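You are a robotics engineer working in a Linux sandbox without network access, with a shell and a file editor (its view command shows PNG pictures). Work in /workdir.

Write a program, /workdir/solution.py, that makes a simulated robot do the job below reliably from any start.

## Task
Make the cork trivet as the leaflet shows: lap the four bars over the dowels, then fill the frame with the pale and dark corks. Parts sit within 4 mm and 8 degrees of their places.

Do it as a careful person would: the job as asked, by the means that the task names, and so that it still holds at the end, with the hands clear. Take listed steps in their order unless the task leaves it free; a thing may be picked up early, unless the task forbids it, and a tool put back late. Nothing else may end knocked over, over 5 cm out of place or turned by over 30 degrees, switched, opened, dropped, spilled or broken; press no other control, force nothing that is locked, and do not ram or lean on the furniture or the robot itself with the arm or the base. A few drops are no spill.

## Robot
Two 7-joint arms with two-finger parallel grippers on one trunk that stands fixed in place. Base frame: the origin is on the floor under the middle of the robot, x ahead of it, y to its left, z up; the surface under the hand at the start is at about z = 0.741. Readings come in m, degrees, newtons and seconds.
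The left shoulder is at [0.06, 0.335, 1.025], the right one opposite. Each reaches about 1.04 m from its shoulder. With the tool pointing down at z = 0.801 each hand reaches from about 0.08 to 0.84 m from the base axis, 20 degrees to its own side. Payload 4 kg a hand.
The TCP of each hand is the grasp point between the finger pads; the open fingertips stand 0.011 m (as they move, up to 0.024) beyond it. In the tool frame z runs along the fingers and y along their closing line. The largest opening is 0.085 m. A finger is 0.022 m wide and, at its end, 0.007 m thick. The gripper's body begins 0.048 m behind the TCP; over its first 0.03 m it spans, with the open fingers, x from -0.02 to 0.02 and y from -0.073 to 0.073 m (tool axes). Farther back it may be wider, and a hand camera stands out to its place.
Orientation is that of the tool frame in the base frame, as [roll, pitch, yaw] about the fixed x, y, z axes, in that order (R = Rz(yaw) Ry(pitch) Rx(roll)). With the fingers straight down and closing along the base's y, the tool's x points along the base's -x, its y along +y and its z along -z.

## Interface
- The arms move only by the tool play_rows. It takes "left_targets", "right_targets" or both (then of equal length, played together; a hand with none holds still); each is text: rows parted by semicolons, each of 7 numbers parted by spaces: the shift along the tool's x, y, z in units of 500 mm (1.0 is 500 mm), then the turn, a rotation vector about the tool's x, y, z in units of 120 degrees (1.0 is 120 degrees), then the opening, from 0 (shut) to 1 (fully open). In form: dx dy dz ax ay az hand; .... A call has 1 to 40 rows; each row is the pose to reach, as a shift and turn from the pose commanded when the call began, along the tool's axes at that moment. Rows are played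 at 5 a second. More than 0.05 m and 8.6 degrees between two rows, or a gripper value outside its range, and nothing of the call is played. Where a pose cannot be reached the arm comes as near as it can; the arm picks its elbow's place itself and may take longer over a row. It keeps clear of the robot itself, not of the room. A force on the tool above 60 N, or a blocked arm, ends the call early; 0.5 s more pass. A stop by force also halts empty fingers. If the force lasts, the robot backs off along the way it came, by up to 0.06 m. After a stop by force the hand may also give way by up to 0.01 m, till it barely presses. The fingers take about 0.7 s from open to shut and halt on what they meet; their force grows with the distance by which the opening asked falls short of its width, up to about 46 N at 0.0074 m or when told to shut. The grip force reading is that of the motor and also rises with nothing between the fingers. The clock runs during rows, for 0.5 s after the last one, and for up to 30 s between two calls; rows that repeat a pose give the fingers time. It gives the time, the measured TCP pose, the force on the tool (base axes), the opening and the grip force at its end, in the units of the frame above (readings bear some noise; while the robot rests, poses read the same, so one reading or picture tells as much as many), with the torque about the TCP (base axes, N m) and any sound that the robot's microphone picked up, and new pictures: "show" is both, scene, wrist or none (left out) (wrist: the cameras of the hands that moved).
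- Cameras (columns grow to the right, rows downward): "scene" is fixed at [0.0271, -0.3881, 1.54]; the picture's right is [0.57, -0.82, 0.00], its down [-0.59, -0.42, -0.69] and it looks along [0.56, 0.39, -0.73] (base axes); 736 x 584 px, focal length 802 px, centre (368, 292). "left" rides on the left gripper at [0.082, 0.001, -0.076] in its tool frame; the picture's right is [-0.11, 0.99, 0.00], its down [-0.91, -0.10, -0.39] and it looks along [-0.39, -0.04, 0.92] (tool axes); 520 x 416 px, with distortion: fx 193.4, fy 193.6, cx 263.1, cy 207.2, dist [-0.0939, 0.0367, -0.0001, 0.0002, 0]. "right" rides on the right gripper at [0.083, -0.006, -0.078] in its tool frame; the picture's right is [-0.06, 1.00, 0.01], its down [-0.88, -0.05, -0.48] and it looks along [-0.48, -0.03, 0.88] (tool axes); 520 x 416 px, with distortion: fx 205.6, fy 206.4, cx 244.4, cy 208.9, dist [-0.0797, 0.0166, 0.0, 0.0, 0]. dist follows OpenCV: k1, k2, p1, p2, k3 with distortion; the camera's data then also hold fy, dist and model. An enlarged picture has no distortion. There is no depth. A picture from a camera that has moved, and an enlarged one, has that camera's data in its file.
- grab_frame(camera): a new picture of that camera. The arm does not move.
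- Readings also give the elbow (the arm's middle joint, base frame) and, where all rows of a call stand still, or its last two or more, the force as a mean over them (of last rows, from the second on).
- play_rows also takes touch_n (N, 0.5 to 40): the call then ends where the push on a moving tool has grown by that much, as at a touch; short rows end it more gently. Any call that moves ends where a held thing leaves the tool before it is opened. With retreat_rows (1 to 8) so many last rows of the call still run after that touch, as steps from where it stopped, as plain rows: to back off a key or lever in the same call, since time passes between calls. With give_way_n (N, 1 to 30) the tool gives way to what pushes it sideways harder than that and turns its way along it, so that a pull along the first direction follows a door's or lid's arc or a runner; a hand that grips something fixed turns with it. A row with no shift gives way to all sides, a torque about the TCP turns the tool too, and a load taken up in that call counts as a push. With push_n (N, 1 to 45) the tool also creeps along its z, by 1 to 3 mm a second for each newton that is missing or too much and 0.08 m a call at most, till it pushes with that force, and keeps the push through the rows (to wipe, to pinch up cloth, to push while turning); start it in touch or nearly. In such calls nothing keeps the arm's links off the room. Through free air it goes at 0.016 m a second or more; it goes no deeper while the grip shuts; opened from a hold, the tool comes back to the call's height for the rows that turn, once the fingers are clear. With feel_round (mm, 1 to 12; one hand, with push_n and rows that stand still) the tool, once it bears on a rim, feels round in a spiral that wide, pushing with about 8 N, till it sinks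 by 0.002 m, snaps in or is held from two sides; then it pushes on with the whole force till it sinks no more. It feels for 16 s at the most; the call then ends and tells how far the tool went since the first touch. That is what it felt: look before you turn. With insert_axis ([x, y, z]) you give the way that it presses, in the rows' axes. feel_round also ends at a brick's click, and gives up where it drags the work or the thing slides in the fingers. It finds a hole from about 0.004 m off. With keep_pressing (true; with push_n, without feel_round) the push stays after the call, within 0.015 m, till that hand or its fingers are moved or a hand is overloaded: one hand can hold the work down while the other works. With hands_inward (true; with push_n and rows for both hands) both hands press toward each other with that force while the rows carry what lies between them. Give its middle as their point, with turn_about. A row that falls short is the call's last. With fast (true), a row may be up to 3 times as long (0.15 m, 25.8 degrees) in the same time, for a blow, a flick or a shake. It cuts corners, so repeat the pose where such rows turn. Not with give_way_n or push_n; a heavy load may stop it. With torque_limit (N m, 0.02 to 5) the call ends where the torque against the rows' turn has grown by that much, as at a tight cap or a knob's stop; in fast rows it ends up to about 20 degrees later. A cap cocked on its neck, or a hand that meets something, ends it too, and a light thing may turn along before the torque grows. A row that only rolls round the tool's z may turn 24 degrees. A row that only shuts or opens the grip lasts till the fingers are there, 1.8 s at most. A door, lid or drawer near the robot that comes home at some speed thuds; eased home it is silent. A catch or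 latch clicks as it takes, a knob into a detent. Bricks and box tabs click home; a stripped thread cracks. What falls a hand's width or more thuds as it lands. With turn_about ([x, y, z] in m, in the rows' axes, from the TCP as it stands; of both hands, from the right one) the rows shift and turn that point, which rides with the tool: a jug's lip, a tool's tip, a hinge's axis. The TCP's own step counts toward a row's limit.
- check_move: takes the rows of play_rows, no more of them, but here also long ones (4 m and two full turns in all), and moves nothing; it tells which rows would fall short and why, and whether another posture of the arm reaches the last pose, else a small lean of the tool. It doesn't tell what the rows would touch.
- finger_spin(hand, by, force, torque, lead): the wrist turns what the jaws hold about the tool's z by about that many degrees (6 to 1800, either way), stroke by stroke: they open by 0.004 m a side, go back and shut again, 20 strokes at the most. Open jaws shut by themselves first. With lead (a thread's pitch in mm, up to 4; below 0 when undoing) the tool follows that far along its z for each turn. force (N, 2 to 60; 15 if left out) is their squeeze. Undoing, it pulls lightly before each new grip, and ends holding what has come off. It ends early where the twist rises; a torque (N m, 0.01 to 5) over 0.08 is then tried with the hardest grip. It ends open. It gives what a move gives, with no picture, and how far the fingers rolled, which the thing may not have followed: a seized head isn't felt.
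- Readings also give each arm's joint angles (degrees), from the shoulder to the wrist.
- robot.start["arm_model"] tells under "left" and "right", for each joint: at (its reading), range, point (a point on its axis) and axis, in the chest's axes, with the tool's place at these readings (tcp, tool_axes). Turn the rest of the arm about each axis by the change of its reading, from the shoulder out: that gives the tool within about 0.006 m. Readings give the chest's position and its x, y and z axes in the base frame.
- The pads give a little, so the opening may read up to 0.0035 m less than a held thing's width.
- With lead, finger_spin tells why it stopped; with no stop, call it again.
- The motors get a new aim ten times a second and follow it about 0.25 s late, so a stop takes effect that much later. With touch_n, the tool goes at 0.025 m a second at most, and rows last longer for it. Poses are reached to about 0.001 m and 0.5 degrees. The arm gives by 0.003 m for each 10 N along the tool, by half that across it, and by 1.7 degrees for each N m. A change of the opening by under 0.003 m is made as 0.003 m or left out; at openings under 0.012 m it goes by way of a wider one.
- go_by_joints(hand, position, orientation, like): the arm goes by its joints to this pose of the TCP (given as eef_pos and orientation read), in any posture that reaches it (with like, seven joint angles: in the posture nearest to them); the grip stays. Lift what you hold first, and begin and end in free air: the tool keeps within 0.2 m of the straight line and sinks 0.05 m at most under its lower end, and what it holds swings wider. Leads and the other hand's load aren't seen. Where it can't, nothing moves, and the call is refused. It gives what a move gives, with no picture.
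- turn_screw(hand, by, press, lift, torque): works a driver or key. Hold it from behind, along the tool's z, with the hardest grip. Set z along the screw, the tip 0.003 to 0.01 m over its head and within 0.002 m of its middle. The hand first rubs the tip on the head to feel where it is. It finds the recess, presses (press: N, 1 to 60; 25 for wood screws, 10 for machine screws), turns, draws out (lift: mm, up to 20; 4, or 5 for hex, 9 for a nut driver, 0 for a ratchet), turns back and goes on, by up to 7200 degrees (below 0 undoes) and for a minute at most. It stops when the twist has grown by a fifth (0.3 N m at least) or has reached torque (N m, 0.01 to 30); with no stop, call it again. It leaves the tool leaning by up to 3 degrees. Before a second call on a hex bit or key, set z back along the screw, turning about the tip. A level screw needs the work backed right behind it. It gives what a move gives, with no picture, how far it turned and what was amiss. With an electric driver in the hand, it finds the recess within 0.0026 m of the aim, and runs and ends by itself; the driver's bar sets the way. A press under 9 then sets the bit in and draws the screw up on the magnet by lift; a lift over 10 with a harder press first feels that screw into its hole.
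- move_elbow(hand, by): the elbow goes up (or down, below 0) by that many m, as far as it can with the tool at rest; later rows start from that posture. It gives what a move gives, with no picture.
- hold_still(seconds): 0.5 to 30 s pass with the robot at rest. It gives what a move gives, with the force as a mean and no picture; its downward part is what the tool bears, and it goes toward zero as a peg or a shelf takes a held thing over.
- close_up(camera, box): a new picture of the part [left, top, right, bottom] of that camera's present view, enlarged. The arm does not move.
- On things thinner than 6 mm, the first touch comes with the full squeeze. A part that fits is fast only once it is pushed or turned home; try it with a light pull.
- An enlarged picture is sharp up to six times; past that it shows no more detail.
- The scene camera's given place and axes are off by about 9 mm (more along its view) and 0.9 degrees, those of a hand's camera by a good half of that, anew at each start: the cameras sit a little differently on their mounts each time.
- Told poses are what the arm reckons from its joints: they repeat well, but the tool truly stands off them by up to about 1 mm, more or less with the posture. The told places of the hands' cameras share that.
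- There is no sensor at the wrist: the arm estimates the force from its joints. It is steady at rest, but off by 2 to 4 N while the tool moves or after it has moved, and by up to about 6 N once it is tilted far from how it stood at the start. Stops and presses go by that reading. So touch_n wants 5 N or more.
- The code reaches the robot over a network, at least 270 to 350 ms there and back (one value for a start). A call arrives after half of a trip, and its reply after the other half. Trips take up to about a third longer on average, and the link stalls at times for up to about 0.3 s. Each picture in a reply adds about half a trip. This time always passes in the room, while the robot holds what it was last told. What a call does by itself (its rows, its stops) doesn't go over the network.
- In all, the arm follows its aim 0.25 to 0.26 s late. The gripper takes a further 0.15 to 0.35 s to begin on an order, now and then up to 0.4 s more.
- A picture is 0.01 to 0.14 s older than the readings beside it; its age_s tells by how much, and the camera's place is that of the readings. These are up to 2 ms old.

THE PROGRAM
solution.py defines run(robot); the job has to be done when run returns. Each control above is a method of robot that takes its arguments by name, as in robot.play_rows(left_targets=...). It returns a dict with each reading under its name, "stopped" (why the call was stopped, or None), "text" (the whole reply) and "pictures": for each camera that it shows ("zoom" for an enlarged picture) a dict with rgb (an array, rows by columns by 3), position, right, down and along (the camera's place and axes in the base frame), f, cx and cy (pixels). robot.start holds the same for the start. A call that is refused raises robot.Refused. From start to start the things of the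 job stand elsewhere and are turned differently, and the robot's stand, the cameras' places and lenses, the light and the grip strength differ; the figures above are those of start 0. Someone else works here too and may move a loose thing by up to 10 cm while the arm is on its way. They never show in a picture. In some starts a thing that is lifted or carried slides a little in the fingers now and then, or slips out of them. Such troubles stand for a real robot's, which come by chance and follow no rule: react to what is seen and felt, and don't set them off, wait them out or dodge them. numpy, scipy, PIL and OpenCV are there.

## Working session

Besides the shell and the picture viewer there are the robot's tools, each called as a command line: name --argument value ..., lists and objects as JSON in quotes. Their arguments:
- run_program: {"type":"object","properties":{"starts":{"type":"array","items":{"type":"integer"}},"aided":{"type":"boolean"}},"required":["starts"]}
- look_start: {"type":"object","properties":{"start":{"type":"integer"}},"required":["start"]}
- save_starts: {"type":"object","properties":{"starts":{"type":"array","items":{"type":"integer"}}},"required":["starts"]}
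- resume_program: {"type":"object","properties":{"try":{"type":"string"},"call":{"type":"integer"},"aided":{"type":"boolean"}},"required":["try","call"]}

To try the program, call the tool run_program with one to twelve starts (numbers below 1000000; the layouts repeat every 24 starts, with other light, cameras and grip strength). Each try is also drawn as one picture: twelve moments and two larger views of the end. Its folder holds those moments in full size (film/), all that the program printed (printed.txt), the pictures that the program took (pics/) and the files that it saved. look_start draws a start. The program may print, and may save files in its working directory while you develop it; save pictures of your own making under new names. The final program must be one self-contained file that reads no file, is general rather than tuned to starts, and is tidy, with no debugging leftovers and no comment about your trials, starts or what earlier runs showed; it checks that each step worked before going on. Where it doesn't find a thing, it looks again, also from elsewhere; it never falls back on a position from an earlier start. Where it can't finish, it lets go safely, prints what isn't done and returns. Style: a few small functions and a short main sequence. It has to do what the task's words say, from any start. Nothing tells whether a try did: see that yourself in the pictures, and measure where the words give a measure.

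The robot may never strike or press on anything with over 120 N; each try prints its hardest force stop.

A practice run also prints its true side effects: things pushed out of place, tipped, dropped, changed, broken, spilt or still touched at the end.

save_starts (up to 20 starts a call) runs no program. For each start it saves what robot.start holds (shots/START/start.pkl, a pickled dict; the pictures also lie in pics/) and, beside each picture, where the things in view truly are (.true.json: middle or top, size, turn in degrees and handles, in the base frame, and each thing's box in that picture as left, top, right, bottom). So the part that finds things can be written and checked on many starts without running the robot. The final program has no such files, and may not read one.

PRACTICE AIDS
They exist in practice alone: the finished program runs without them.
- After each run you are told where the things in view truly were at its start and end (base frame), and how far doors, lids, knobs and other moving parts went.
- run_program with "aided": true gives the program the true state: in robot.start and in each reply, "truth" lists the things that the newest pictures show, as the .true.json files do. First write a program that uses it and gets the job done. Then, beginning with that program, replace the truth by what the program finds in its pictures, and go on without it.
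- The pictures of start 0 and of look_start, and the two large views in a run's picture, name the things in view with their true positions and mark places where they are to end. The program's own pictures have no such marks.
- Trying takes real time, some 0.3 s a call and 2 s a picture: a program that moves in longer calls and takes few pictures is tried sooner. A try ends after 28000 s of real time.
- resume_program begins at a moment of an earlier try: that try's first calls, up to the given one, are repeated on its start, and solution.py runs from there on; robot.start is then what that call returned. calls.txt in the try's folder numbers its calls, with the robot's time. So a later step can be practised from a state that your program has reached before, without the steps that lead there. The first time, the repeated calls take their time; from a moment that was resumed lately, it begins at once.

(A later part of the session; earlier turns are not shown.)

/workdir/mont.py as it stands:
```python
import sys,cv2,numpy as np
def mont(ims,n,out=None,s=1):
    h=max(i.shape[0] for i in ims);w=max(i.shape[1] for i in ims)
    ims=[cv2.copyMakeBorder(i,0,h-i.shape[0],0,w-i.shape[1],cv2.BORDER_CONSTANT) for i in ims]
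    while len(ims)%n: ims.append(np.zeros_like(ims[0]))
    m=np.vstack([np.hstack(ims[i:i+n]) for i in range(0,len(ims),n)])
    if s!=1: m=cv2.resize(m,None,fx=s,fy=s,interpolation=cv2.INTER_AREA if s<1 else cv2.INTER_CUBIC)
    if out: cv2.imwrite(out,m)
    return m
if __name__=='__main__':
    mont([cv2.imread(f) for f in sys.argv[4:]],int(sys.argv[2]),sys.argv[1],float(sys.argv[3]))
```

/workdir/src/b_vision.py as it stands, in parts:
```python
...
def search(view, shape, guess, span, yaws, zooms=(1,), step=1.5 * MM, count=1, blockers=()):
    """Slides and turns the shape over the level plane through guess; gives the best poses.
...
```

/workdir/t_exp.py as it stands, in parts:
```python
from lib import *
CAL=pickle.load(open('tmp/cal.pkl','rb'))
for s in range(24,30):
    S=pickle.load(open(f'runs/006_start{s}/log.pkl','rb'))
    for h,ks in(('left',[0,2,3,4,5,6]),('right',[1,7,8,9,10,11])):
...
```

```bash
cd /workdir && grep CHECK runs/007_start0/dbg.txt | cut -c1-520 | sed -n '1p;3p;4p'; grep -v CHECK runs/007_start0/dbg.txt | grep -E '^(left|right)' | sed -E 's/ F .* q / q /' | cut -c1-150; grep CHECK runs/007_start0/dbg.txt | python -c "
import sys,re
for l in sys.stdin: print(l[6:32].split('{')[0], re.search(r\"'text': ['\\\"](.{0,70})\",l).group(1))" | grep -v -i 'all ' | head -30
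```

```text
CHECK [0.5, 0.3, 0.9] 0 {'stopped': None, 'text': 'every row is in reach', 'every row is in reach': ''}
CHECK [0.5, 0.3, 0.9] -40 {'stopped': None, 'text': 'every row is in reach', 'every row is in reach': ''}
CHECK [0.5, 0.3, 0.9] -60 {'stopped': None, 'text': 'every row is in reach', 'every row is in reach': ''}
right t 2.3 err [-0.3  0.6 -0.7] [ 0.1  0.1 -0. ] q [-65.3, 19.6, -74.3, 101.4, 19.5, 74.1, 126.3] None
left t 5.0 err [-0.4  0.1  0.2] [-0.1 -0.   0.1] q [-23.2, 33.3, -40.7, 99.3, 25.2, 56.9, 153.0] None
left t 7.2 err [0.8 0.4 0.2] [-0.  -0.1 -0.2] q [-27.9, 36.4, -49.4, 99.0, 31.5, 59.4, 167.7] None
left t 9.4 err [-0.4 -0.1 -0.7] [0.1 0.  0.1] q [-35.3, 45.2, -66.9, 98.9, 45.1, 67.6, 175.3] None
left t 11.8 err [-0.4 -0.3  0.5] [0.  0.1 0.1] q [-37.1, 72.0, -101.3, 98.6, 70.2, 98.1, 175.2] None
left t 15.2 err [0.  0.2 0.5] [ 0.2 -0.1 -0.2] q [-38.5, 64.8, -93.0, 98.7, 64.8, 89.1, 119.5] None
left t 18.2 err [ 0.5  0.3 -0.2] [-0.1  0.1 -0.1] q [-38.8, 59.2, -86.2, 98.5, 59.8, 82.4, 78.5] None
left t 21.3 err [ 0.  -0.1 -0.6] [-0.   0.1  0.2] q [-38.0, 52.8, -78.0, 98.7, 53.6, 75.2, 38.0] None
left t 23.9 err [ 0.  -0.8  0.4] [-0.3 -0.1 -0.1] q [-37.0, 48.3, -72.0, 98.9, 48.6, 70.4, 12.5] None
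left t 26.6 err [ 0.   0.4 -0.2] [ 0.1 -0.   0.1] q [-34.7, 43.9, -64.8, 98.9, 43.4, 66.2, -13.2] None
left t 29.2 err [-0.2 -0.1  0.1] [0.  0.1 0. ] q [-31.9, 40.1, -57.8, 98.9, 37.8, 62.8, -38.2] None
left t 33.5 err [ 0.2  0.  -0.5] [ 0.1 -0.3 -0.1] q [-38.1, 52.7, -78.1, 99.0, 53.9, 75.0, 38.1] None
left t 37.6 err [-0.3  0.1  0.2] [ 0.  -0.1  0.2] q [-38.6, 65.4, -93.8, 98.8, 65.3, 89.7, 118.8] None
left t 40.9 err [-0.4  0.4 -0.5] [ 0.1  0.2 -0.2] q [11.7, 71.1, -80.3, 45.1, 69.8, 96.9, 123.9] None
left t 43.1 err [-0.1 -0.8 -0.3] [0.1 0.2 0.1] q [11.8, 71.9, -82.3, 44.8, 71.7, 97.7, 143.2] None
left t 45.3 err [0.  0.1 0.3] [-0.3 -0.1 -0. ] q [11.1, 71.8, -82.9, 45.9, 72.0, 97.3, 162.9] None
left t 47.3 err [0.1 0.4 0.1] [-0.1 -0.1  5.9] q [12.0, 78.4, -101.5, 45.6, 89.6, 106.2, 175.3] None
left t 50.5 err [0.4 0.3 0. ] [ 0.4 -0.  -0.1] q [12.0, 76.1, -94.7, 44.9, 83.6, 103.4, 121.9] None
left t 53.5 err [-0.4 -0.1  0.2] [-0.4  0.1  0.2] q [11.4, 75.8, -94.0, 45.6, 82.2, 102.5, 76.4] None
left t 56.6 err [ 0.5  0.2 -0.5] [-0.  -0.1  0. ] q [11.5, 75.3, -92.4, 45.5, 81.1, 101.9, 31.8] None
left t 59.1 err [-0.3 -0.3  0.5] [ 0.1 -0.  -0.1] q [11.6, 74.5, -90.5, 45.2, 79.3, 101.3, 2.2] None
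left t 61.7 err [-0.1 -0.5  0.2] [ 0.1  0.1 -0.2] q [11.6, 74.0, -88.9, 45.1, 77.8, 100.5, -27.5] None
left t 64.3 err [-0.1  0.3 -0.6] [ 0.  -0.   0.3] q [11.4, 73.5, -87.2, 45.5, 76.1, 99.6, -57.9] None
left t 68.6 err [-0.2  0.4  0.1] [-0.1 -0.1  0. ] q [11.3, 75.1, -92.1, 45.7, 80.7, 101.7, 31.8] None
left t 72.9 err [ 0.3 -0.1  0.1] [-0.2  0.1 -0.1] q [11.5, 76.3, -95.5, 45.3, 83.7, 103.3, 121.8] None
left t 76.3 err [-0.8 -0.5  0.8] [ 0.1 -0.   0. ] q [-60.4, 52.7, -111.3, 101.4, 48.8, 99.4, 88.2] None
right t 79.2 err [0.7 0.1 0.5] [-0.1 -0.3  0.1] q [-34.6, 43.7, -64.7, 98.9, 43.3, 66.1, 137.1] None
right t 81.4 err [ 0.4 -0.3  0. ] [ 0.1  0.3 -0.2] q [-36.1, 46.7, -69.2, 98.5, 46.5, 69.1, 154.2] None
right t 83.6 err [-0.1  0.   0.4] [-0.1 -0.1  0.3] q [-37.2, 49.3, -73.5, 98.9, 50.1, 71.8, 171.5] None
right t 85.8 err [-0.4  0.1 -0.7] [ 0.1  0.  -0.2] q [-37.5, 71.9, -101.0, 98.9, 70.2, 97.4, 175.3] None
right t 89.2 err [ 0.  -0.4  0.5] [-0.1  0.2  0.2] q [-38.5, 64.4, -92.5, 98.4, 64.3, 88.8, 120.0] None
right t 92.2 err [-0.1  0.   0.1] [-0.1 -0.3 -0.2] q [-38.8, 58.4, -85.5, 99.0, 59.4, 81.4, 78.2] None
right t 95.2 err [0.4 0.3 0.1] [-0.   0.1  0.2] q [-37.9, 52.4, -77.4, 98.5, 53.1, 74.9, 38.9] None
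right t 97.9 err [ 0.1 -0.3  0. ] [ 0.1 -0.1 -0.3] q [-36.7, 47.8, -71.0, 98.8, 48.1, 69.9, 12.7] None
right t 100.6 err [-0.5  0.1  0.1] [0.1 0.1 0.3] q [-34.5, 43.6, -64.3, 98.9, 42.7, 66.0, -12.2] None
right t 103.2 err [0.3 0.2 0. ] [-0.1  0.  -0.3] q [-31.1, 39.5, -56.4, 98.9, 37.0, 62.3, -37.7] None
right t 107.4 err [ 0.  -0.4 -0.4] [-0.1 -0.   0.1] q [-38.0, 52.3, -77.5, 98.8, 53.3, 74.7, 38.6] None
right t 111.7 err [-0.4  0.5 -0.1] [ 0.3  0.1 -0.1] q [-38.7, 64.9, -93.0, 98.7, 64.6, 88.8, 119.4] None
right t 114.9 err [-0.4  0.1 -0.7] [ 0.  -0.3  0.3] q [11.4, 71.0, -80.2, 46.0, 69.8, 96.3, 123.4] None
right t 117.1 err [ 0.3 -0.2  0.6] [-0.1 -0.  -0.3] q [11.6, 71.2, -80.7, 45.1, 70.2, 96.9, 143.3] None
right t 119.4 err [-0.1 -0.5  0. ] [-0.1  0.1  0.1] q [11.5, 71.9, -82.8, 45.2, 72.1, 97.8, 163.3] None
right t 121.5 err [-0.6  0.7 -0.7] [-0.  0. -6.] q [12.5, 79.5, -104.6, 45.4, 92.6, 107.7, 175.2] None
right t 124.7 err [ 0.  -0.4  0.2] [0.1 0.1 0.1] q [11.6, 76.0, -94.5, 45.3, 82.9, 103.0, 121.8] None
right t 127.7 err [ 0.  -0.2  0.2] [-0.1  0.1 -0.2] q [11.7, 75.6, -93.3, 45.0, 81.9, 102.6, 76.8] None
right t 130.7 err [ 0.3  0.  -0.1] [ 0.  -0.2  0.4] q [11.5, 75.1, -92.0, 45.5, 80.8, 101.7, 32.2] None
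right t 133.3 err [0.1 0.1 0.2] [-0.1 -0.1 -0.1] q [11.6, 74.5, -90.2, 45.3, 79.2, 101.0, 2.0] None
right t 135.9 err [-0.3  0.1  0. ] [-0.   0.1 -0.1] q [11.5, 73.9, -88.4, 45.3, 77.3, 100.2, -27.8] None
right t 138.5 err [-0.1 -0.2  0.2] [-0. -0. -0.] q [11.4, 73.1, -86.3, 45.3, 75.3, 99.3, -57.3] None
right t 142.8 err [-0.2  0.  -0.2] [-0.  -0.1 -0.2] q [11.4, 75.1, -91.9, 45.6, 80.6, 101.6, 31.5] None
right t 147.0 err [-0.2  0.   0.2] [0.3 0.1 0.3] q [11.4, 76.1, -94.9, 45.5, 83.1, 102.9, 121.9] None
[0.5, 0.3, 0.9] 0  every row is in reach', 'every row is in reach': ''}
[0.5, 0.3, 0.9] -20  every row is in reach', 'every row is in reach': ''}
[0.5, 0.3, 0.9] -40  every row is in reach', 'every row is in reach': ''}
[0.5, 0.3, 0.9] -60  every row is in reach', 'every row is in reach': ''}
[0.5, 0.3, 0.9] 0  every row is in reach', 'every row is in reach': ''}
[0.5, 0.3, 0.9] 45  every row is in reach', 'every row is in reach': ''}
[0.5, 0.3, 0.9] 90  every row is in reach', 'every row is in reach': ''}
[0.5, 0.3, 0.9] 120  every row is in reach', 'every row is in reach': ''}
[0.5, 0.3, 0.9] 150  every row is in reach', 'every row is in reach': ''}
[0.5, 0.3, 0.9] 180  every row is in reach', 'every row is in reach': ''}
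[0.5, 0.3, 0.9] 90  every row is in reach', 'every row is in reach': ''}
[0.5, 0.3, 0.9] 0  every row is in reach', 'every row is in reach': ''}
[0.62, 0, 0.9] 0  every row is in reach', 'every row is in reach': ''}
[0.62, 0, 0.9] -20  every row is in reach', 'every row is in reach': ''}
[0.62, 0, 0.9] -40  every row is in reach', 'every row is in reach': ''}
[0.62, 0, 0.9] 0  every row is in reach', 'every row is in reach': ''}
[0.62, 0, 0.9] 45  every row is in reach', 'every row is in reach': ''}
[0.62, 0, 0.9] 90  every row is in reach', 'every row is in reach': ''}
[0.62, 0, 0.9] 120  every row is in reach', 'every row is in reach': ''}
[0.62, 0, 0.9] 150  every row is in reach', 'every row is in reach': ''}
[0.62, 0, 0.9] 180  every row is in reach', 'every row is in reach': ''}
[0.62, 0, 0.9] 90  every row is in reach', 'every row is in reach': ''}
[0.62, 0, 0.9] 0  every row is in reach', 'every row is in reach': ''}
[0.5, -0.3, 0.9] 0  every row is in reach', 'every row is in reach': ''}
[0.5, -0.3, 0.9] -20  every row is in reach', 'every row is in reach': ''}
[0.5, -0.3, 0.9] -40  every row is in reach', 'every row is in reach': ''}
[0.5, -0.3, 0.9] -60  every row is in reach', 'every row is in reach': ''}
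[0.5, -0.3, 0.9] 0  every row is in reach', 'every row is in reach': ''}
[0.5, -0.3, 0.9] 45  every row is in reach', 'every row is in reach': ''}
[0.5, -0.3, 0.9] 90  every row is in reach', 'every row is in reach': ''}
```

```bash
cd /workdir && mkdir -p old && cp -r src old/src1 && cat > src/a_shapes.py <<'E'
"""Makes the cork trivet: two teal bars, two red bars, four pale corks and four dark corks.

The base and every part are measured by fitting models of them to the hand cameras' pictures.
"""
import itertools
from collections import namedtuple

import cv2
import numpy as np
from scipy.spatial.transform import Rotation

MM = 0.001
DEG = np.pi / 180
UP = np.array([0.0, 0.0, 1.0])

# The kit's measures at its middle size. Its true size is measured at each start.
SIDE, PLATE = 133.0 * MM, 5.0 * MM
BAR, LAP = 16.0 * MM, 16.4 * MM
RIB, RIB_TOP, RIB_END = 2.8 * MM, 9.2 * MM, 50.3 * MM
DOWEL, DOWEL_TOP = 5.8 * MM, 16.5 * MM
CORK, CORK_LENGTH = 22.2 * MM, 46.3 * MM
BARS, CORKS = ("teal", "red"), ("pale", "dark")

Part = namedtuple("Part", "kind pose")


class Trouble(Exception):
    """A step did not work."""


# ---------------------------------------------------------------- poses and shapes

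def frame(shift=(0, 0, 0), turn=(0, 0, 0)):
    """A 4 x 4 pose from a shift and a rotation vector."""
    pose = np.eye(4)
    pose[:3, :3] = cv2.Rodrigues(np.array(turn, float))[0]
    pose[:3, 3] = shift
    return pose


def spin(axis, angle):
    return frame(turn=np.eye(3)["xyz".index(axis)] * angle)


def raised(pose, height):
    return frame(UP * height) @ pose


def apply(pose, points):
    return np.asarray(points) @ pose[:3, :3].T + pose[:3, 3]


def inverse(pose):
    return np.linalg.inv(pose)


def place_of(pose):
    return pose[:3, 3]


def turn_of(pose):
    return Rotation.from_matrix(pose[:3, :3]).as_rotvec()


def yaw_of(pose):
    return np.arctan2(pose[1, 0], pose[0, 0])


def length(vectors):
    return np.linalg.norm(vectors, axis=-1)


def apart(first, second):
    return length(place_of(first) - place_of(second))


def grid(*values):
    return np.stack(np.meshgrid(*values, indexing="ij"), -1)


class Shape:
    """A union of convex solids. Each is the overlap of seven slabs (axis, middle, half thickness).
    Creases are points on sharp edges (place, direction along, direction across)."""

    def __init__(self, slabs=(), creases=(), rods=()):
        self.slabs = np.reshape(slabs, (-1, 7, 5))
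        self.creases = np.reshape(creases, (-1, 3, 3))
        self.rods = list(rods)

    def __add__(self, other):
        return Shape([*self.slabs, *other.slabs], np.r_[self.creases, other.creases], self.rods + other.rods)

    def at(self, pose):
        slabs, creases = self.slabs.copy(), self.creases @ pose[:3, :3].T
        slabs[..., :3] = slabs[..., :3] @ pose[:3, :3].T
        slabs[..., 3] += slabs[..., :3] @ place_of(pose)
        creases[:, 0] += place_of(pose)
        return Shape(slabs, creases, [(pose @ own, *sizes) for own, *sizes in self.rods])

    def _across(self, points):
        return np.tensordot(points, self.slabs[..., :3], (-1, -1)) - self.slabs[..., 3]

    def depth(self, points, eye, margin):
        """How far along its way to the eye each point leaves the shape (0: it never meets it)."""
        start = self._across(points)
        way = self._across(eye) - start + 1e-12
        half = np.sign(way) * (self.slabs[..., 4] + margin)
        enter, leave = ((-half - start) / way).max(-1), ((half - start) / way).min(-1)
        return (leave * ((enter < leave) & (enter < 1))).max(-1, initial=0)

    def welded(self):
        """The shape without the creases at which its solids join."""
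        probes = [self.creases[:, 0] + way * self.creases[:, 2] for way in (-MM / 2, MM / 2)]
        inside = (np.abs(self._across(np.array(probes))) <= self.slabs[..., 4]).all(-1).any((0, -1))
        return Shape(self.slabs, self.creases[~inside], self.rods)

    def edges(self, eye):
        """The edge points that an eye sees, and their directions."""
        found = [self.creases[:, :2]]
        for pose, radius, half in self.rods:
            _, y, z = apply(inverse(pose), eye)
            steps = np.linspace(-0.85, 0.85, int(half / (1.7 * MM))) * half
            for side in (-1, 1):
                angle = np.arctan2(z, y) + side * np.arccos(min(1, radius / np.hypot(y, z)))
                points = apply(pose, grid(steps, radius * np.cos(angle), radius * np.sin(angle)).reshape(-1, 3))
                found.append(np.stack([points, np.tile(pose[:3, 0], (len(points), 1))], 1))
        points, directions = np.concatenate(found).transpose(1, 0, 2)
        seen = self.depth(points, eye, -0.03 * MM) == 0
        return points[seen], directions[seen]


def box(low, high):
    middle, half, creases = np.add(low, high) / 2, np.abs(np.subtract(high, low)) / 2, []
    for axis in range(3):
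        along, u, v = np.roll(np.eye(3), -axis, 0)
        count = int(np.clip(half[axis] / (1.6 * MM), 1, 18))
        for a, b, step in itertools.product((u, -u), (v, -v), (np.arange(count) + 0.5) * 2 / count - 1):
            creases.append((middle + (step * along + a + b) * half, along, a - b))
    return Shape(np.c_[np.eye(3), middle, half][[0, 1, 2, 2, 2, 2, 2]], creases)


def rod(thickness, full_length, rim_points):
    """A cylinder along x with slightly rounded rims."""
    radius, half, rounding = thickness / 2, full_length / 2, 0.35 * MM
    sides = [(0, np.cos(a), np.sin(a), 0, 0.97 * radius - rounding) for a in np.arange(6) * 30 * DEG]
    creases = []
    for end, angle in itertools.product((-1, 1), np.linspace(0, 2 * np.pi, rim_points, endpoint=False)):
        along, out, onward = spin("x", angle)[:3, :3].T
        creases.append((end * (half - rounding) * along + (radius - rounding) * out, onward, along - end * out))
    return Shape([(1, 0, 0, 0, half - 1.4 * rounding)] + sides, creases, [(np.eye(4), radius, half)])


def union(shapes):
    return sum(shapes, Shape())


def kit_shapes(size):
    """The base (origin on its plate) and the parts (along x, origin in their middle)."""
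    def block(low, high):
        return box(np.multiply(low, size), np.multiply(high, size))

    s, w, t, hole = SIDE / 2, BAR / 2, RIB / 2, (SIDE - BAR) / 2
    dowel = rod(DOWEL * size, DOWEL_TOP * size, 0).at(spin("y", 90 * DEG))
    quarter = (block((t, (s - BAR - t) / 2, 0), (RIB_END, (s - BAR + 3 * t) / 2, RIB_TOP))
               + dowel.at(frame(np.multiply((hole, hole, DOWEL_TOP / 2), size))))
    base = (block((-s, -s, -PLATE), (s, s, 0)) + union(quarter.at(spin("z", k * 90 * DEG)) for k in range(4))
            + block((-RIB_END, -t, 0), (RIB_END, t, RIB_TOP)) + block((-t, -RIB_END, 0), (t, RIB_END, RIB_TOP)))
    teal = (block((LAP - s, -w, -w), (s - LAP, w, w))
            + block((-s, -w, -w), (LAP - s, w, 0)) + block((s - LAP, -w, -w), (s, w, 0))).welded()
    cork = rod(CORK * size, CORK_LENGTH * size, 28)
    return {"base": base.welded(), "teal": teal, "red": teal.at(spin("x", np.pi)), "pale": cork, "dark": cork}


def kit_slots(size):
    """The parts' places on the base, in the leaflet's order. A bar's y points inward."""
    room, slots = (SIDE / 2 - BAR - RIB / 2), []
    for kind, turns in (("teal", (90, -90)), ("red", (180, 0))):
        slots += [(kind, turn, (0, (BAR - SIDE) / 2, BAR / 2)) for turn in turns]
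    for kind, turns in (("pale", (-90, 90)), ("dark", (0, 180))):
        slots += [(kind, turn, ((room + RIB) / 2, y, CORK / 2))
                  for turn in turns for y in (room * 3 / 4 + RIB * 3 / 4, room / 4 + RIB / 4)]
    return [Part(kind, spin("z", turn * DEG) @ frame(np.multiply(place, size))) for kind, turn, place in slots]


def finger_reach(opening):
    """How far the fingertips stand beyond the TCP; they swing on 57.5 mm links."""
    return np.sqrt(0.0575 ** 2 - (opening / 2 - 0.0055) ** 2) - 0.033


def gripper_shape(opening):
    tip, y = finger_reach(opening), opening / 2
    finger = (box((-0.011, y, tip - 0.04), (0.011, y + 0.0075, tip))
              + box((-0.011, y, tip - 0.04), (0.011, y + 0.016, tip - 0.017))
              + box((-0.018, y, -0.05), (0.018, y + 0.03, tip - 0.036)))
    return finger + finger.at(spin("z", np.pi)) + box((-0.02, -y - 0.032, -0.14), (0.02, y + 0.032, -0.048))
E
cat > t_slots.py <<'E'
exec(open('src/a_shapes.py').read())
np.set_printoptions(suppress=True,precision=1)
for s in kit_slots(142.4/133): print(s.kind,place_of(s.pose)*1e3,round(yaw_of(s.pose)/DEG))
K=kit_shapes(1);print({k:len(v.creases) for k,v in K.items()})
E
python t_slots.py; sed -n 1,200p geo.py | head -40
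```

```text
teal [62.6 -0.   8.6] 90
teal [-62.6  -0.    8.6] -90
red [ 0.  62.6  8.6] 180
red [  0.  -62.6   8.6] 0
pale [ 41.7 -27.8  11.9] -90
pale [ 13.9 -27.8  11.9] -90
pale [-41.7  27.8  11.9] 90
pale [-13.9  27.8  11.9] 90
dark [27.8 41.7 11.9] 0
dark [27.8 13.9 11.9] 0
dark [-27.8 -41.7  11.9] 180
dark [-27.8 -13.9  11.9] 180
{'base': 376, 'teal': 158, 'red': 158, 'pale': 56, 'dark': 56}
import numpy as np, cv2, pickle
from scipy.spatial.transform import Rotation as Rot
from scipy.optimize import least_squares
from scipy.ndimage import map_coordinates
S=pickle.load(open('runs/004_start0/log.pkl','rb'))
def boxes(g):
    L,t,rt,rh,re,ro=g[:6]
    B=[((-L/2,-L/2,-t),(L/2,L/2,0)),((-re,-rt/2,0),(re,rt/2,rh)),((-rt/2,-re,0),(rt/2,re,rh))]
    B+=[((rt/2,ro-rt/2,0),(re,ro+rt/2,rh)),((-re,-ro-rt/2,0),(-rt/2,-ro+rt/2,rh)),((-ro-rt/2,rt/2,0),(-ro+rt/2,re,rh)),((ro-rt/2,-re,0),(ro+rt/2,-rt/2,rh))]
    return np.array(B)
def edges(B,n=14):
    P=[];T=[]
    for bi,(lo,hi) in enumerate(B):
        for a in range(3):
            b,c=(a+1)%3,(a+2)%3
            for i in(0,1):
                for j in(0,1):
                    k=n if (a!=2 and (hi-lo)[a]>0.02) else 1
                    for u in (np.arange(k)+.5)/k:
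                        p=np.zeros(3);p[a]=lo[a]+u*(hi-lo)[a];p[b]=(lo,hi)[i][b];p[c]=(lo,hi)[j][c]
                        P.append(p);T.append(np.eye(3)[a])
    return np.array(P),np.array(T)
def hidden(P,C,B):
    D=C-P
    with np.errstate(all='ignore'):
        t0=(B[None,:,0]+2e-5-P[:,None])/D[:,None];t1=(B[None,:,1]-2e-5-P[:,None])/D[:,None]
    a=np.minimum(t0,t1).max(2);b=np.maximum(t0,t1).min(2)
    return ((a<b)&(b>0)).any(1)
def cam(pic,h):
    M=np.array([pic['right'],pic['down'],pic['along']])
    return pic['position']+M.T@h[:3],Rot.from_rotvec(h[3:]).as_matrix()@M
def proj(pic,h,P):
    C,M=cam(pic,h);q=(P-C)@M.T
    return q[:,:2]/q[:,2:]*pic['f']+[pic['cx']-.5,pic['cy']-.5]
def world(x,P): return Rot.from_rotvec([0,0,x[3]]).apply(P)+x[:3]
def search(img,uv,n,rad,sig):
    s=np.arange(-rad,rad+.01,.5);t=np.c_[-n[:,1],n[:,0]]
    G=uv[:,None,None]+s[None,:,None,None]*n[:,None,None]+np.arange(-2,3)[None,None,:,None]*t[:,None,None]
    V=np.stack([map_coordinates(img[...,c],[G[...,1],G[...,0]],order=1).mean(2) for c in range(3)],-1)
    g=np.linalg.norm(V[:,2:]-V[:,:-2],axis=-1);s=s[1:-1]
```

```bash
cd /workdir && cat > src/b_vision.py <<'E'


# ---------------------------------------------------------------- measuring in pictures

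class View:
    """An enlarged (so undistorted) picture with its camera's pose and the gripper that it shows."""

    def __init__(self, picture, mount_error, gripper):
        self.told = camera_pose(picture)
        self.pose = self.told @ mount_error
        self.eye = place_of(self.pose)
        self.f = picture["f"]
        self.centre = np.array([picture["cx"], picture["cy"]]) - 0.5
        self.image = cv2.GaussianBlur(picture["rgb"].astype(np.float32), (0, 0), 0.7)
        self.gripper = gripper

    def project(self, points, pose=None):
        pose = self.pose if pose is None else pose
        local = (points - place_of(pose)) @ pose[:3, :3]
        return local[..., :2] / np.maximum(local[..., 2:], 0.01) * self.f + self.centre

    def frames(self, points):
        pixels = self.project(points)
        return ((pixels > 4) & (pixels < np.array(self.image.shape[1::-1]) - 5)).all(-1)

    def shows(self, points, others=Shape()):
        return self.frames(points) & ((self.gripper + others).depth(points, self.eye, 0.4 * MM) == 0)

    def colours(self, points):
        return sample(self.image, self.project(points)[None])[0]

    def from_above(self, middle, span, step):
        """The level plane through middle as a map, with the place of each of its pixels."""
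        steps = [np.arange(-int(s / step), int(s / step) + 1) * step for s in np.broadcast_to(span, 2)]
        places = grid(*steps, 0.0)[:, :, 0] + middle
        blur = step * self.f / length(self.eye - middle) / 2.5
        return sample(cv2.GaussianBlur(self.image, (0, 0), blur), self.project(places)), places


def camera_pose(picture):
    pose = frame(picture["position"])
    axes = np.array([picture["right"], picture["down"], picture["along"]]).T
    pose[:3, :3] = Rotation.from_matrix(axes).as_matrix()
    return pose


def sample(image, pixels):
    return cv2.remap(image, pixels.astype(np.float32), None, cv2.INTER_LINEAR, borderMode=cv2.BORDER_REPLICATE)


class Edges:
    """A shape's visible edge points, each paired with an edge in the picture within about reach."""

    def __init__(self, view, shape, pose, reach, others=Shape()):
        points, directions = shape.edges(apply(inverse(pose), view.eye))
        seen = view.shows(apply(pose, points), others)
        if not seen.any():
            raise Trouble("what I meant to look at is out of sight")
        self.view, self.points = view, points[seen]
        self.pixel = length(view.eye - place_of(pose)) / view.f
        pixels = view.project(apply(pose, self.points))
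        along = view.project(apply(pose, self.points + MM * directions[seen])) - pixels
        along /= length(along)[:, None] + 1e-9
        self.normals = along[:, ::-1] * (1, -1)
        self.width = max(1.2, reach / self.pixel)
        steps = np.arange(-int(5 * self.width) - 3, int(5 * self.width) + 4) / 2
        line = pixels[:, None] + steps[:, None] * self.normals[:, None]
        profile = np.mean([sample(view.image, line + k * along[:, None]) for k in (-2, -1, 0, 1, 2)], 0)
        slope, steps = length(profile[:, 2:] - profile[:, :-2]), steps[2:-2]
        before, here, after = slope[:, :-2], slope[:, 1:-1], slope[:, 2:]
        strength = here ** 2 / (here ** 2 + 6.0 ** 2) * ((here >= before) & (here > after))
        best = np.argmax(strength * here ** 0.3 * np.exp(-0.5 * (steps / self.width) ** 2), 1)
        before, here, after, self.strength = (a[np.arange(len(best)), best] for a in (before, here, after, strength))
        offset = steps[best] + np.clip((after - before) / (4 * (2 * here - before - after) + 1e-6), -0.25, 0.25)
        self.found = pixels + offset[:, None] * self.normals

    def misses(self, pose, camera=None):
        return ((self.view.project(apply(pose, self.points), camera) - self.found) * self.normals).sum(1)

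    def hits(self, pose, camera=None):
        return self.strength * np.exp(-0.5 * (self.misses(pose, camera) / max(0.9, 0.45 * MM / self.pixel)) ** 2)


def share(hits):
    return hits.sum() / max(len(hits), 25)


def solve(misses, weights, x, doubt, tolerance):
    """Robust least squares for x, which is expected within doubt of zero."""
    for _ in range(4):
        miss = misses(x)
        slopes = np.array([misses(x + 1e-5 * e) - miss for e in np.eye(len(x))]).T * (doubt / 1e-5)
        weighted = slopes.T * (weights / (1 + (miss / tolerance) ** 2) ** 2 / (1 + tolerance) ** 2)
        x = x - doubt * np.linalg.solve(weighted @ slopes + np.eye(len(x)), weighted @ miss + x / doubt)
    return x


def fit(views, shape, guess, doubt, others=Shape(), reaches=(2.5, 1.5, 1, 0.6, 0.6)):
    """Moves the shape onto the pictures' edges. doubt: how far (mm, degrees) it may be off along
    and about its own axes. Gives the share of its edges that were found, and its pose."""
    def pose(x):
        return guess @ frame(x[:3], x[3:])

    x, doubt = np.zeros(6), np.maximum(doubt, 1e-3) * np.repeat([MM, DEG], 3)
    for reach in reaches:
        edges = [Edges(view, shape, pose(x), reach * MM, others) for view in views]
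        x = solve(lambda x: np.concatenate([e.misses(pose(x)) for e in edges]),
                  np.concatenate([e.strength for e in edges]), x, doubt, edges[0].width)
    return min(share(e.hits(pose(x))) for e in edges), pose(x)


def best(results):
    return max(results, key=lambda result: result[0])


def edge_field(top):
    """A map's edges by direction (of the doubled angle), each about as strong as any other."""
    gx, gy = (cv2.Sobel(top, -1, a, 1 - a) / 8 for a in (0, 1))
    power = (gx ** 2 + gy ** 2).sum(-1) + 5.0 ** 2
    field = np.dstack([(gx ** 2 - gy ** 2).sum(-1) / power, 2 * (gx * gy).sum(-1) / power])
    return cv2.GaussianBlur(field, (0, 0), 0.8)


def peaks(scores, places, count, distance):
    """The best (score, layer, place) of a stack of score maps, no two within that distance."""
    top, layers, found = np.max(scores, 0), np.argmax(scores, 0), []
    for _ in range(count):
        at = np.unravel_index(top.argmax(), top.shape)
        found.append((top[at], layers[at], places[at]))
        top[length(places - places[at]) < distance] = -9
    return found


def search(view, shape, guess, span, yaws, zooms=(1,), step=1.5 * MM, count=1):
    """Slides and turns the shape over the level plane through guess; gives the best poses.
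    A zoom stands for a shape that is nearer or larger than thought."""
    middle, flats, scores = place_of(guess), [], []
    poses = [frame(middle, UP * yaw * DEG) @ frame(-middle) @ guess for yaw in yaws]
    for pose in poses:
        points, directions = shape.edges(apply(inverse(pose), view.eye))
        rays = [apply(pose, p) - view.eye for p in (points, points + MM * directions)]
        flats.append([(view.eye - middle + ray * (middle - view.eye)[2] / ray[:, 2:])[:, :2] for ray in rays])
    half = int(max(np.abs(flat).max() for flat, _ in flats) * max(zooms) / step) + 2
    top, places = view.from_above(middle, np.add(span, half * step), step)
    field = edge_field(top) * view.frames(places)[..., None]
    for (flat, ahead), zoom in itertools.product(flats, zooms):
        angle = 2 * np.arctan2(*(ahead - flat).T[::-1])
        kernel = np.zeros((2 * half + 1, 2 * half + 1, 2), np.float32)
        cells = np.round(flat * zoom / step).astype(int) + half
        np.add.at(kernel, tuple(cells.T), -np.c_[np.cos(angle), np.sin(angle)] / len(angle))
        scores.append(cv2.matchTemplate(field, kernel, cv2.TM_CCORR))
    return [frame(view.eye + (place - view.eye) / zooms[layer % len(zooms)] - middle) @ poses[layer // len(zooms)]
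            for _, layer, place in peaks(scores, places[half:-half, half:-half], count, half * step / 4)]


def calibrate(views, poses):
    """From views of the bare base and its seeming pose in each: the error of the camera's mount,
    the base's pose, the kit's size, and the share of edges found in the worst view."""
    shape, first = kit_shapes(1.0)["base"], poses[0]
    doubt = np.r_[[8 * MM] * 3, [1 * DEG] * 3, [30 * MM] * 3, 5 * DEG, 0.08]

    def unpack(x):
        return frame(x[:3], x[3:6]), first @ frame(x[6:9], UP * x[9]), np.diag([1 + x[10]] * 3 + [1])

    def misses(x):
        mount, base, scale = unpack(x)
        return np.concatenate([e.misses(base @ scale, e.view.told @ mount) for e in edges])

    x = np.zeros(11)
    for tolerance in (200, 20, 4, 2, 1.5, 1.5):
        edges = [Edges(view, shape, pose, 0.7 * MM) for view, pose in zip(views, poses)]
        x = solve(misses, np.concatenate([e.strength for e in edges]), x, doubt, tolerance)
        mount, base, scale = unpack(x)
        if tolerance < 10:
            poses = [view.pose @ inverse(view.told @ mount) @ base @ scale for view in views]
    return mount, base, scale[0, 0], min(share(e.hits(base @ scale, e.view.told @ mount)) for e in edges)


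# Each kind's colour against the board's, as ranges of log(green), log(red / green), log(green / blue).
TINTS = {"teal": ((-0.7, -1.6, -0.47), (0.45, -0.55, 0.1)),
         "red": ((-1.9, 0.52, -0.8), (-0.3, 1.8, 0.6)),
         "pale": ((0.16, -0.25, -0.25), (0.7, 0.03, 0.3)),
         "dark": ((-1.3, 0.11, -0.2), (-0.2, 0.5, 0.55))}


def likeness(colours, board, kind):
    """How much (0 to 1) each colour is that of this kind."""
    red, green, blue = np.moveaxis(np.log((colours + 8) / (board + 8)), -1, 0)
    tint, (low, high) = np.stack([green, red - green, green - blue], -1), TINTS[kind]
    inside = np.minimum(tint - low, high - tint) / (0.25, 0.1, 0.15) + 0.5
    return np.clip(inside, 0, 1).min(-1).astype(np.float32)


def patches(view, board, kind, outline, middle, span):
    """The poses of the patches of a kind's colour that have about this outline (length, width)."""
    step, yaws, scores = 2 * MM, np.arange(0, 180, 6) * DEG, []
    top, places = view.from_above(middle, span, step)
    like = likeness(top, board, kind) * view.frames(places)
    offsets = np.arange(-1, 1.001, 1 / int(outline[0] / 2 / step + 6)) * int(outline[0] / 2 / step + 6) * step
    for yaw in yaws:
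        beyond = (np.abs(grid(offsets, offsets) @ spin("z", yaw)[:2, :2]) - np.divide(outline, 2)).max(-1)
        core, ring = beyond < -2 * MM, (beyond > 4 * MM) & (beyond < 9 * MM)
        scores.append(cv2.filter2D(like, -1, core / core.sum() - ring / ring.sum()))
    return [(score, frame(place, UP * yaws[layer]))
            for score, layer, place in peaks(scores, places, 8, 22 * MM) if score > 0.3]
E
cat > lib.py <<'E'
import glob,pickle,time
exec(''.join(open(f).read() for f in sorted(glob.glob('/workdir/src/[a-y]_*.py'))))
from mont import mont
np.set_printoptions(suppress=True,precision=2,linewidth=170)
def draw(view,items,k=2,others=Shape()):
    im=cv2.resize(np.clip(view.image,0,255).astype('u1')[...,::-1],None,fx=k,fy=k,interpolation=cv2.INTER_CUBIC)
    for i,(shape,pose) in enumerate(items):
        p,_=shape.edges(apply(inverse(pose),view.eye));p=apply(pose,p);p=p[view.shows(p,others)]
        for u in view.project(p): cv2.circle(im,tuple((((u+.5)*k-.5)*16).astype(int)),int(8*k+6),[(255,0,0),(0,255,0),(255,0,255),(0,0,0)][i%4],-1,cv2.LINE_AA,4)
    return im
def tool_of(e):
    T=np.eye(4);T[:3,:3]=e['R'];T[:3,3]=e['p'];return T
def view_of(e,m=np.eye(4)): return View(e['pic'],m,gripper_shape(e['w']).at(tool_of(e)))
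def truth_base(S):
    return [t for e in S for t in (e['truth'] or []) if t['name']=='trivet base'][0]
E
cat > t_cal.py <<'E'
from lib import *
sh=kit_shapes(1)['base'];CAL={};E=[]
for s in range(24,36):
    S=pickle.load(open(f'runs/006_start{s}/log.pkl','rb'));B=truth_base(S);b=np.array(B['centre']);b[2]=B['foot_top_z'][0]+PLATE*B['size'][0]/SIDE
    for h,k0,sv in(('left',2,0),('right',7,1)):
        t=time.time()
        V=[view_of(e) for e in S[k0:k0+5]+[S[sv]]];G=[];sup=[]
        for v in V:
            g0=frame((*b[:2],0.752))@spin('z',(B['yaw']+90)*DEG)
            c=search(v,sh,g0,0.04,np.arange(-3,4,1.5),np.arange(0.82,1.2,0.025),count=2)
            u,q=best(fit([v],sh,q,(3,3,8,0,0,2)) for q in c);G.append(q);sup.append(u)
        m,base,size,worst=calibrate(V,G)
        CAL[s,h]=(m,base,size);E.append([*(base[:3,3]-b)*1e3,yaw_of(base)/DEG-90-B['yaw'],size*SIDE*1e3-B['size'][0]*1e3,min(sup),worst,time.time()-t])
E=np.array(E);print(E.mean(0),E.std(0),E.min(0),E.max(0),sep='\n')
pickle.dump(CAL,open('tmp/cal.pkl','wb'))
E
python t_cal.py
cat > t_det.py <<'E'
from lib import *
CAL=pickle.load(open('tmp/cal.pkl','rb'));ims=[];TP={};FP={}
for s in range(24,36):
    S=pickle.load(open(f'runs/006_start{s}/log.pkl','rb'))
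    for h,k,kinds in(('left',0,BARS),('right',1,CORKS)):
        m,base,size=CAL[s,h];v=view_of(S[k],m)
        pts=grid(np.linspace(-.1,.1,11),np.linspace(-.25,.25,26),0.).reshape(-1,3);pts=apply(base,pts[abs(pts).max(1)>.08]);c=v.colours(pts[v.shows(pts)]);board=np.median(c[c[:,0]>c[:,2]],0)
        items=[]
        for kind in kinds:
            ol=np.multiply((SIDE,BAR) if kind in BARS else (CORK_LENGTH,CORK),size)
            T=[t for t in S[k]['truth'] if t['name'].startswith(kind) and t['name'].endswith(('bar','cork'))]
            P=patches(v,board,kind,ol,place_of(base)+UP*.006,(.2,.42))
            for t in T:
                q=[(u,p) for u,p in P if length(place_of(p)-t['centre'])<.015]
                TP.setdefault(kind,[]).append((q[0][0],length(place_of(q[0][1])-t['centre'])*1e3,abs((yaw_of(q[0][1])/DEG-t['yaw']+90)%180-90)) if q else (0,0,0))
            for u,p in P:
                if min(length(place_of(p)-t['centre']) for t in T)>.015: FP.setdefault(kind,[]).append((u,*apply(inverse(base),place_of(p))[:2]))
for k in TP:
    a=np.array(TP[k]);print(k,np.sort(a[:,0])[:6],a.max(0))
    a=np.array(FP.get(k,[(0,0,0)]));print('  FP',len(a),a[np.argsort(-a[:,0])][:12].tolist().__repr__()[:0],*a[np.argsort(-a[:,0])][:14])
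E
time python t_det.py
```

```text
[-0.01  0.05  0.66  0.06  0.19  0.76  0.75  1.82]
[0.59 0.56 0.62 0.25 0.64 0.07 0.09 0.13]
[-0.9  -1.02 -0.61 -0.35 -1.27  0.49  0.41  1.58]
[0.99 1.32 1.88 0.56 1.65 0.82 0.83 2.04]
teal [0.75 0.79 0.87 0.88 0.89 0.9 ] [0.97 6.73 3.  ]
  FP 72  [0.8  0.02 0.22] [ 0.79 -0.09  0.16] [ 0.79 -0.11  0.22] [ 0.78 -0.1   0.17] [ 0.78 -0.09  0.15] [ 0.77 -0.07  0.2 ] [ 0.77 -0.09  0.23] [ 0.77 -0.09  0.2 ] [ 0.77 -0.09  0.21] [ 0.77 -0.09  0.16] [0.77 0.1  0.17] [0.77 0.03 0.16] [ 0.77 -0.08  0.16] [ 0.77 -0.03  0.22]
red [0.8  0.85 0.86 0.91 0.93 0.93] [1.   4.83 4.  ]
  FP 72  [ 0.79 -0.04  0.2 ] [ 0.79 -0.03  0.19] [ 0.79 -0.03  0.2 ] [0.79 0.09 0.19] [0.78 0.11 0.14] [0.78 0.04 0.21] [ 0.78 -0.03  0.14] [ 0.78 -0.02  0.21] [0.78 0.09 0.18] [ 0.78 -0.07  0.19] [0.77 0.09 0.18] [ 0.77 -0.02  0.21] [ 0.77 -0.03  0.16] [0.77 0.04 0.16]
pale [0.73 0.75 0.75 0.75 0.78 0.79] [0.99 7.15 7.  ]
  FP 48  [ 0.72 -0.07  0.31] [0.7  0.03 0.05] [0.69 0.2  0.4 ] [ 0.68 -0.03 -0.06] [0.68 0.02 0.04] [0.67 0.03 0.05] [ 0.67  0.14 -0.37] [0.66 0.13 0.42] [0.66 0.02 0.04] [ 0.66 -0.05  0.36] [0.66 0.12 0.42] [ 0.66 -0.06  0.38] [ 0.66 -0.03 -0.05] [ 0.65  0.14 -0.37]
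dark [0.94 0.96 0.96 0.96 0.96 0.97] [1.   3.26 7.  ]
  FP 48  [ 0.65  0.21 -0.04] [ 0.57 -0.03 -0.15] [ 0.56 -0.03  0.12] [ 0.54  0.24 -0.1 ] [ 0.53  0.09 -0.11] [ 0.53 -0.03 -0.15] [ 0.52 -0.03 -0.1 ] [ 0.52  0.09 -0.15] [ 0.51 -0.03 -0.11] [ 0.49 -0.03 -0.15] [ 0.49 -0.03 -0.15] [ 0.49 -0.03 -0.15] [ 0.49 -0.03 -0.11] [ 0.49 -0.03 -0.2 ]
real	0m9.629s
user	0m9.272s
sys	0m0.248s
```

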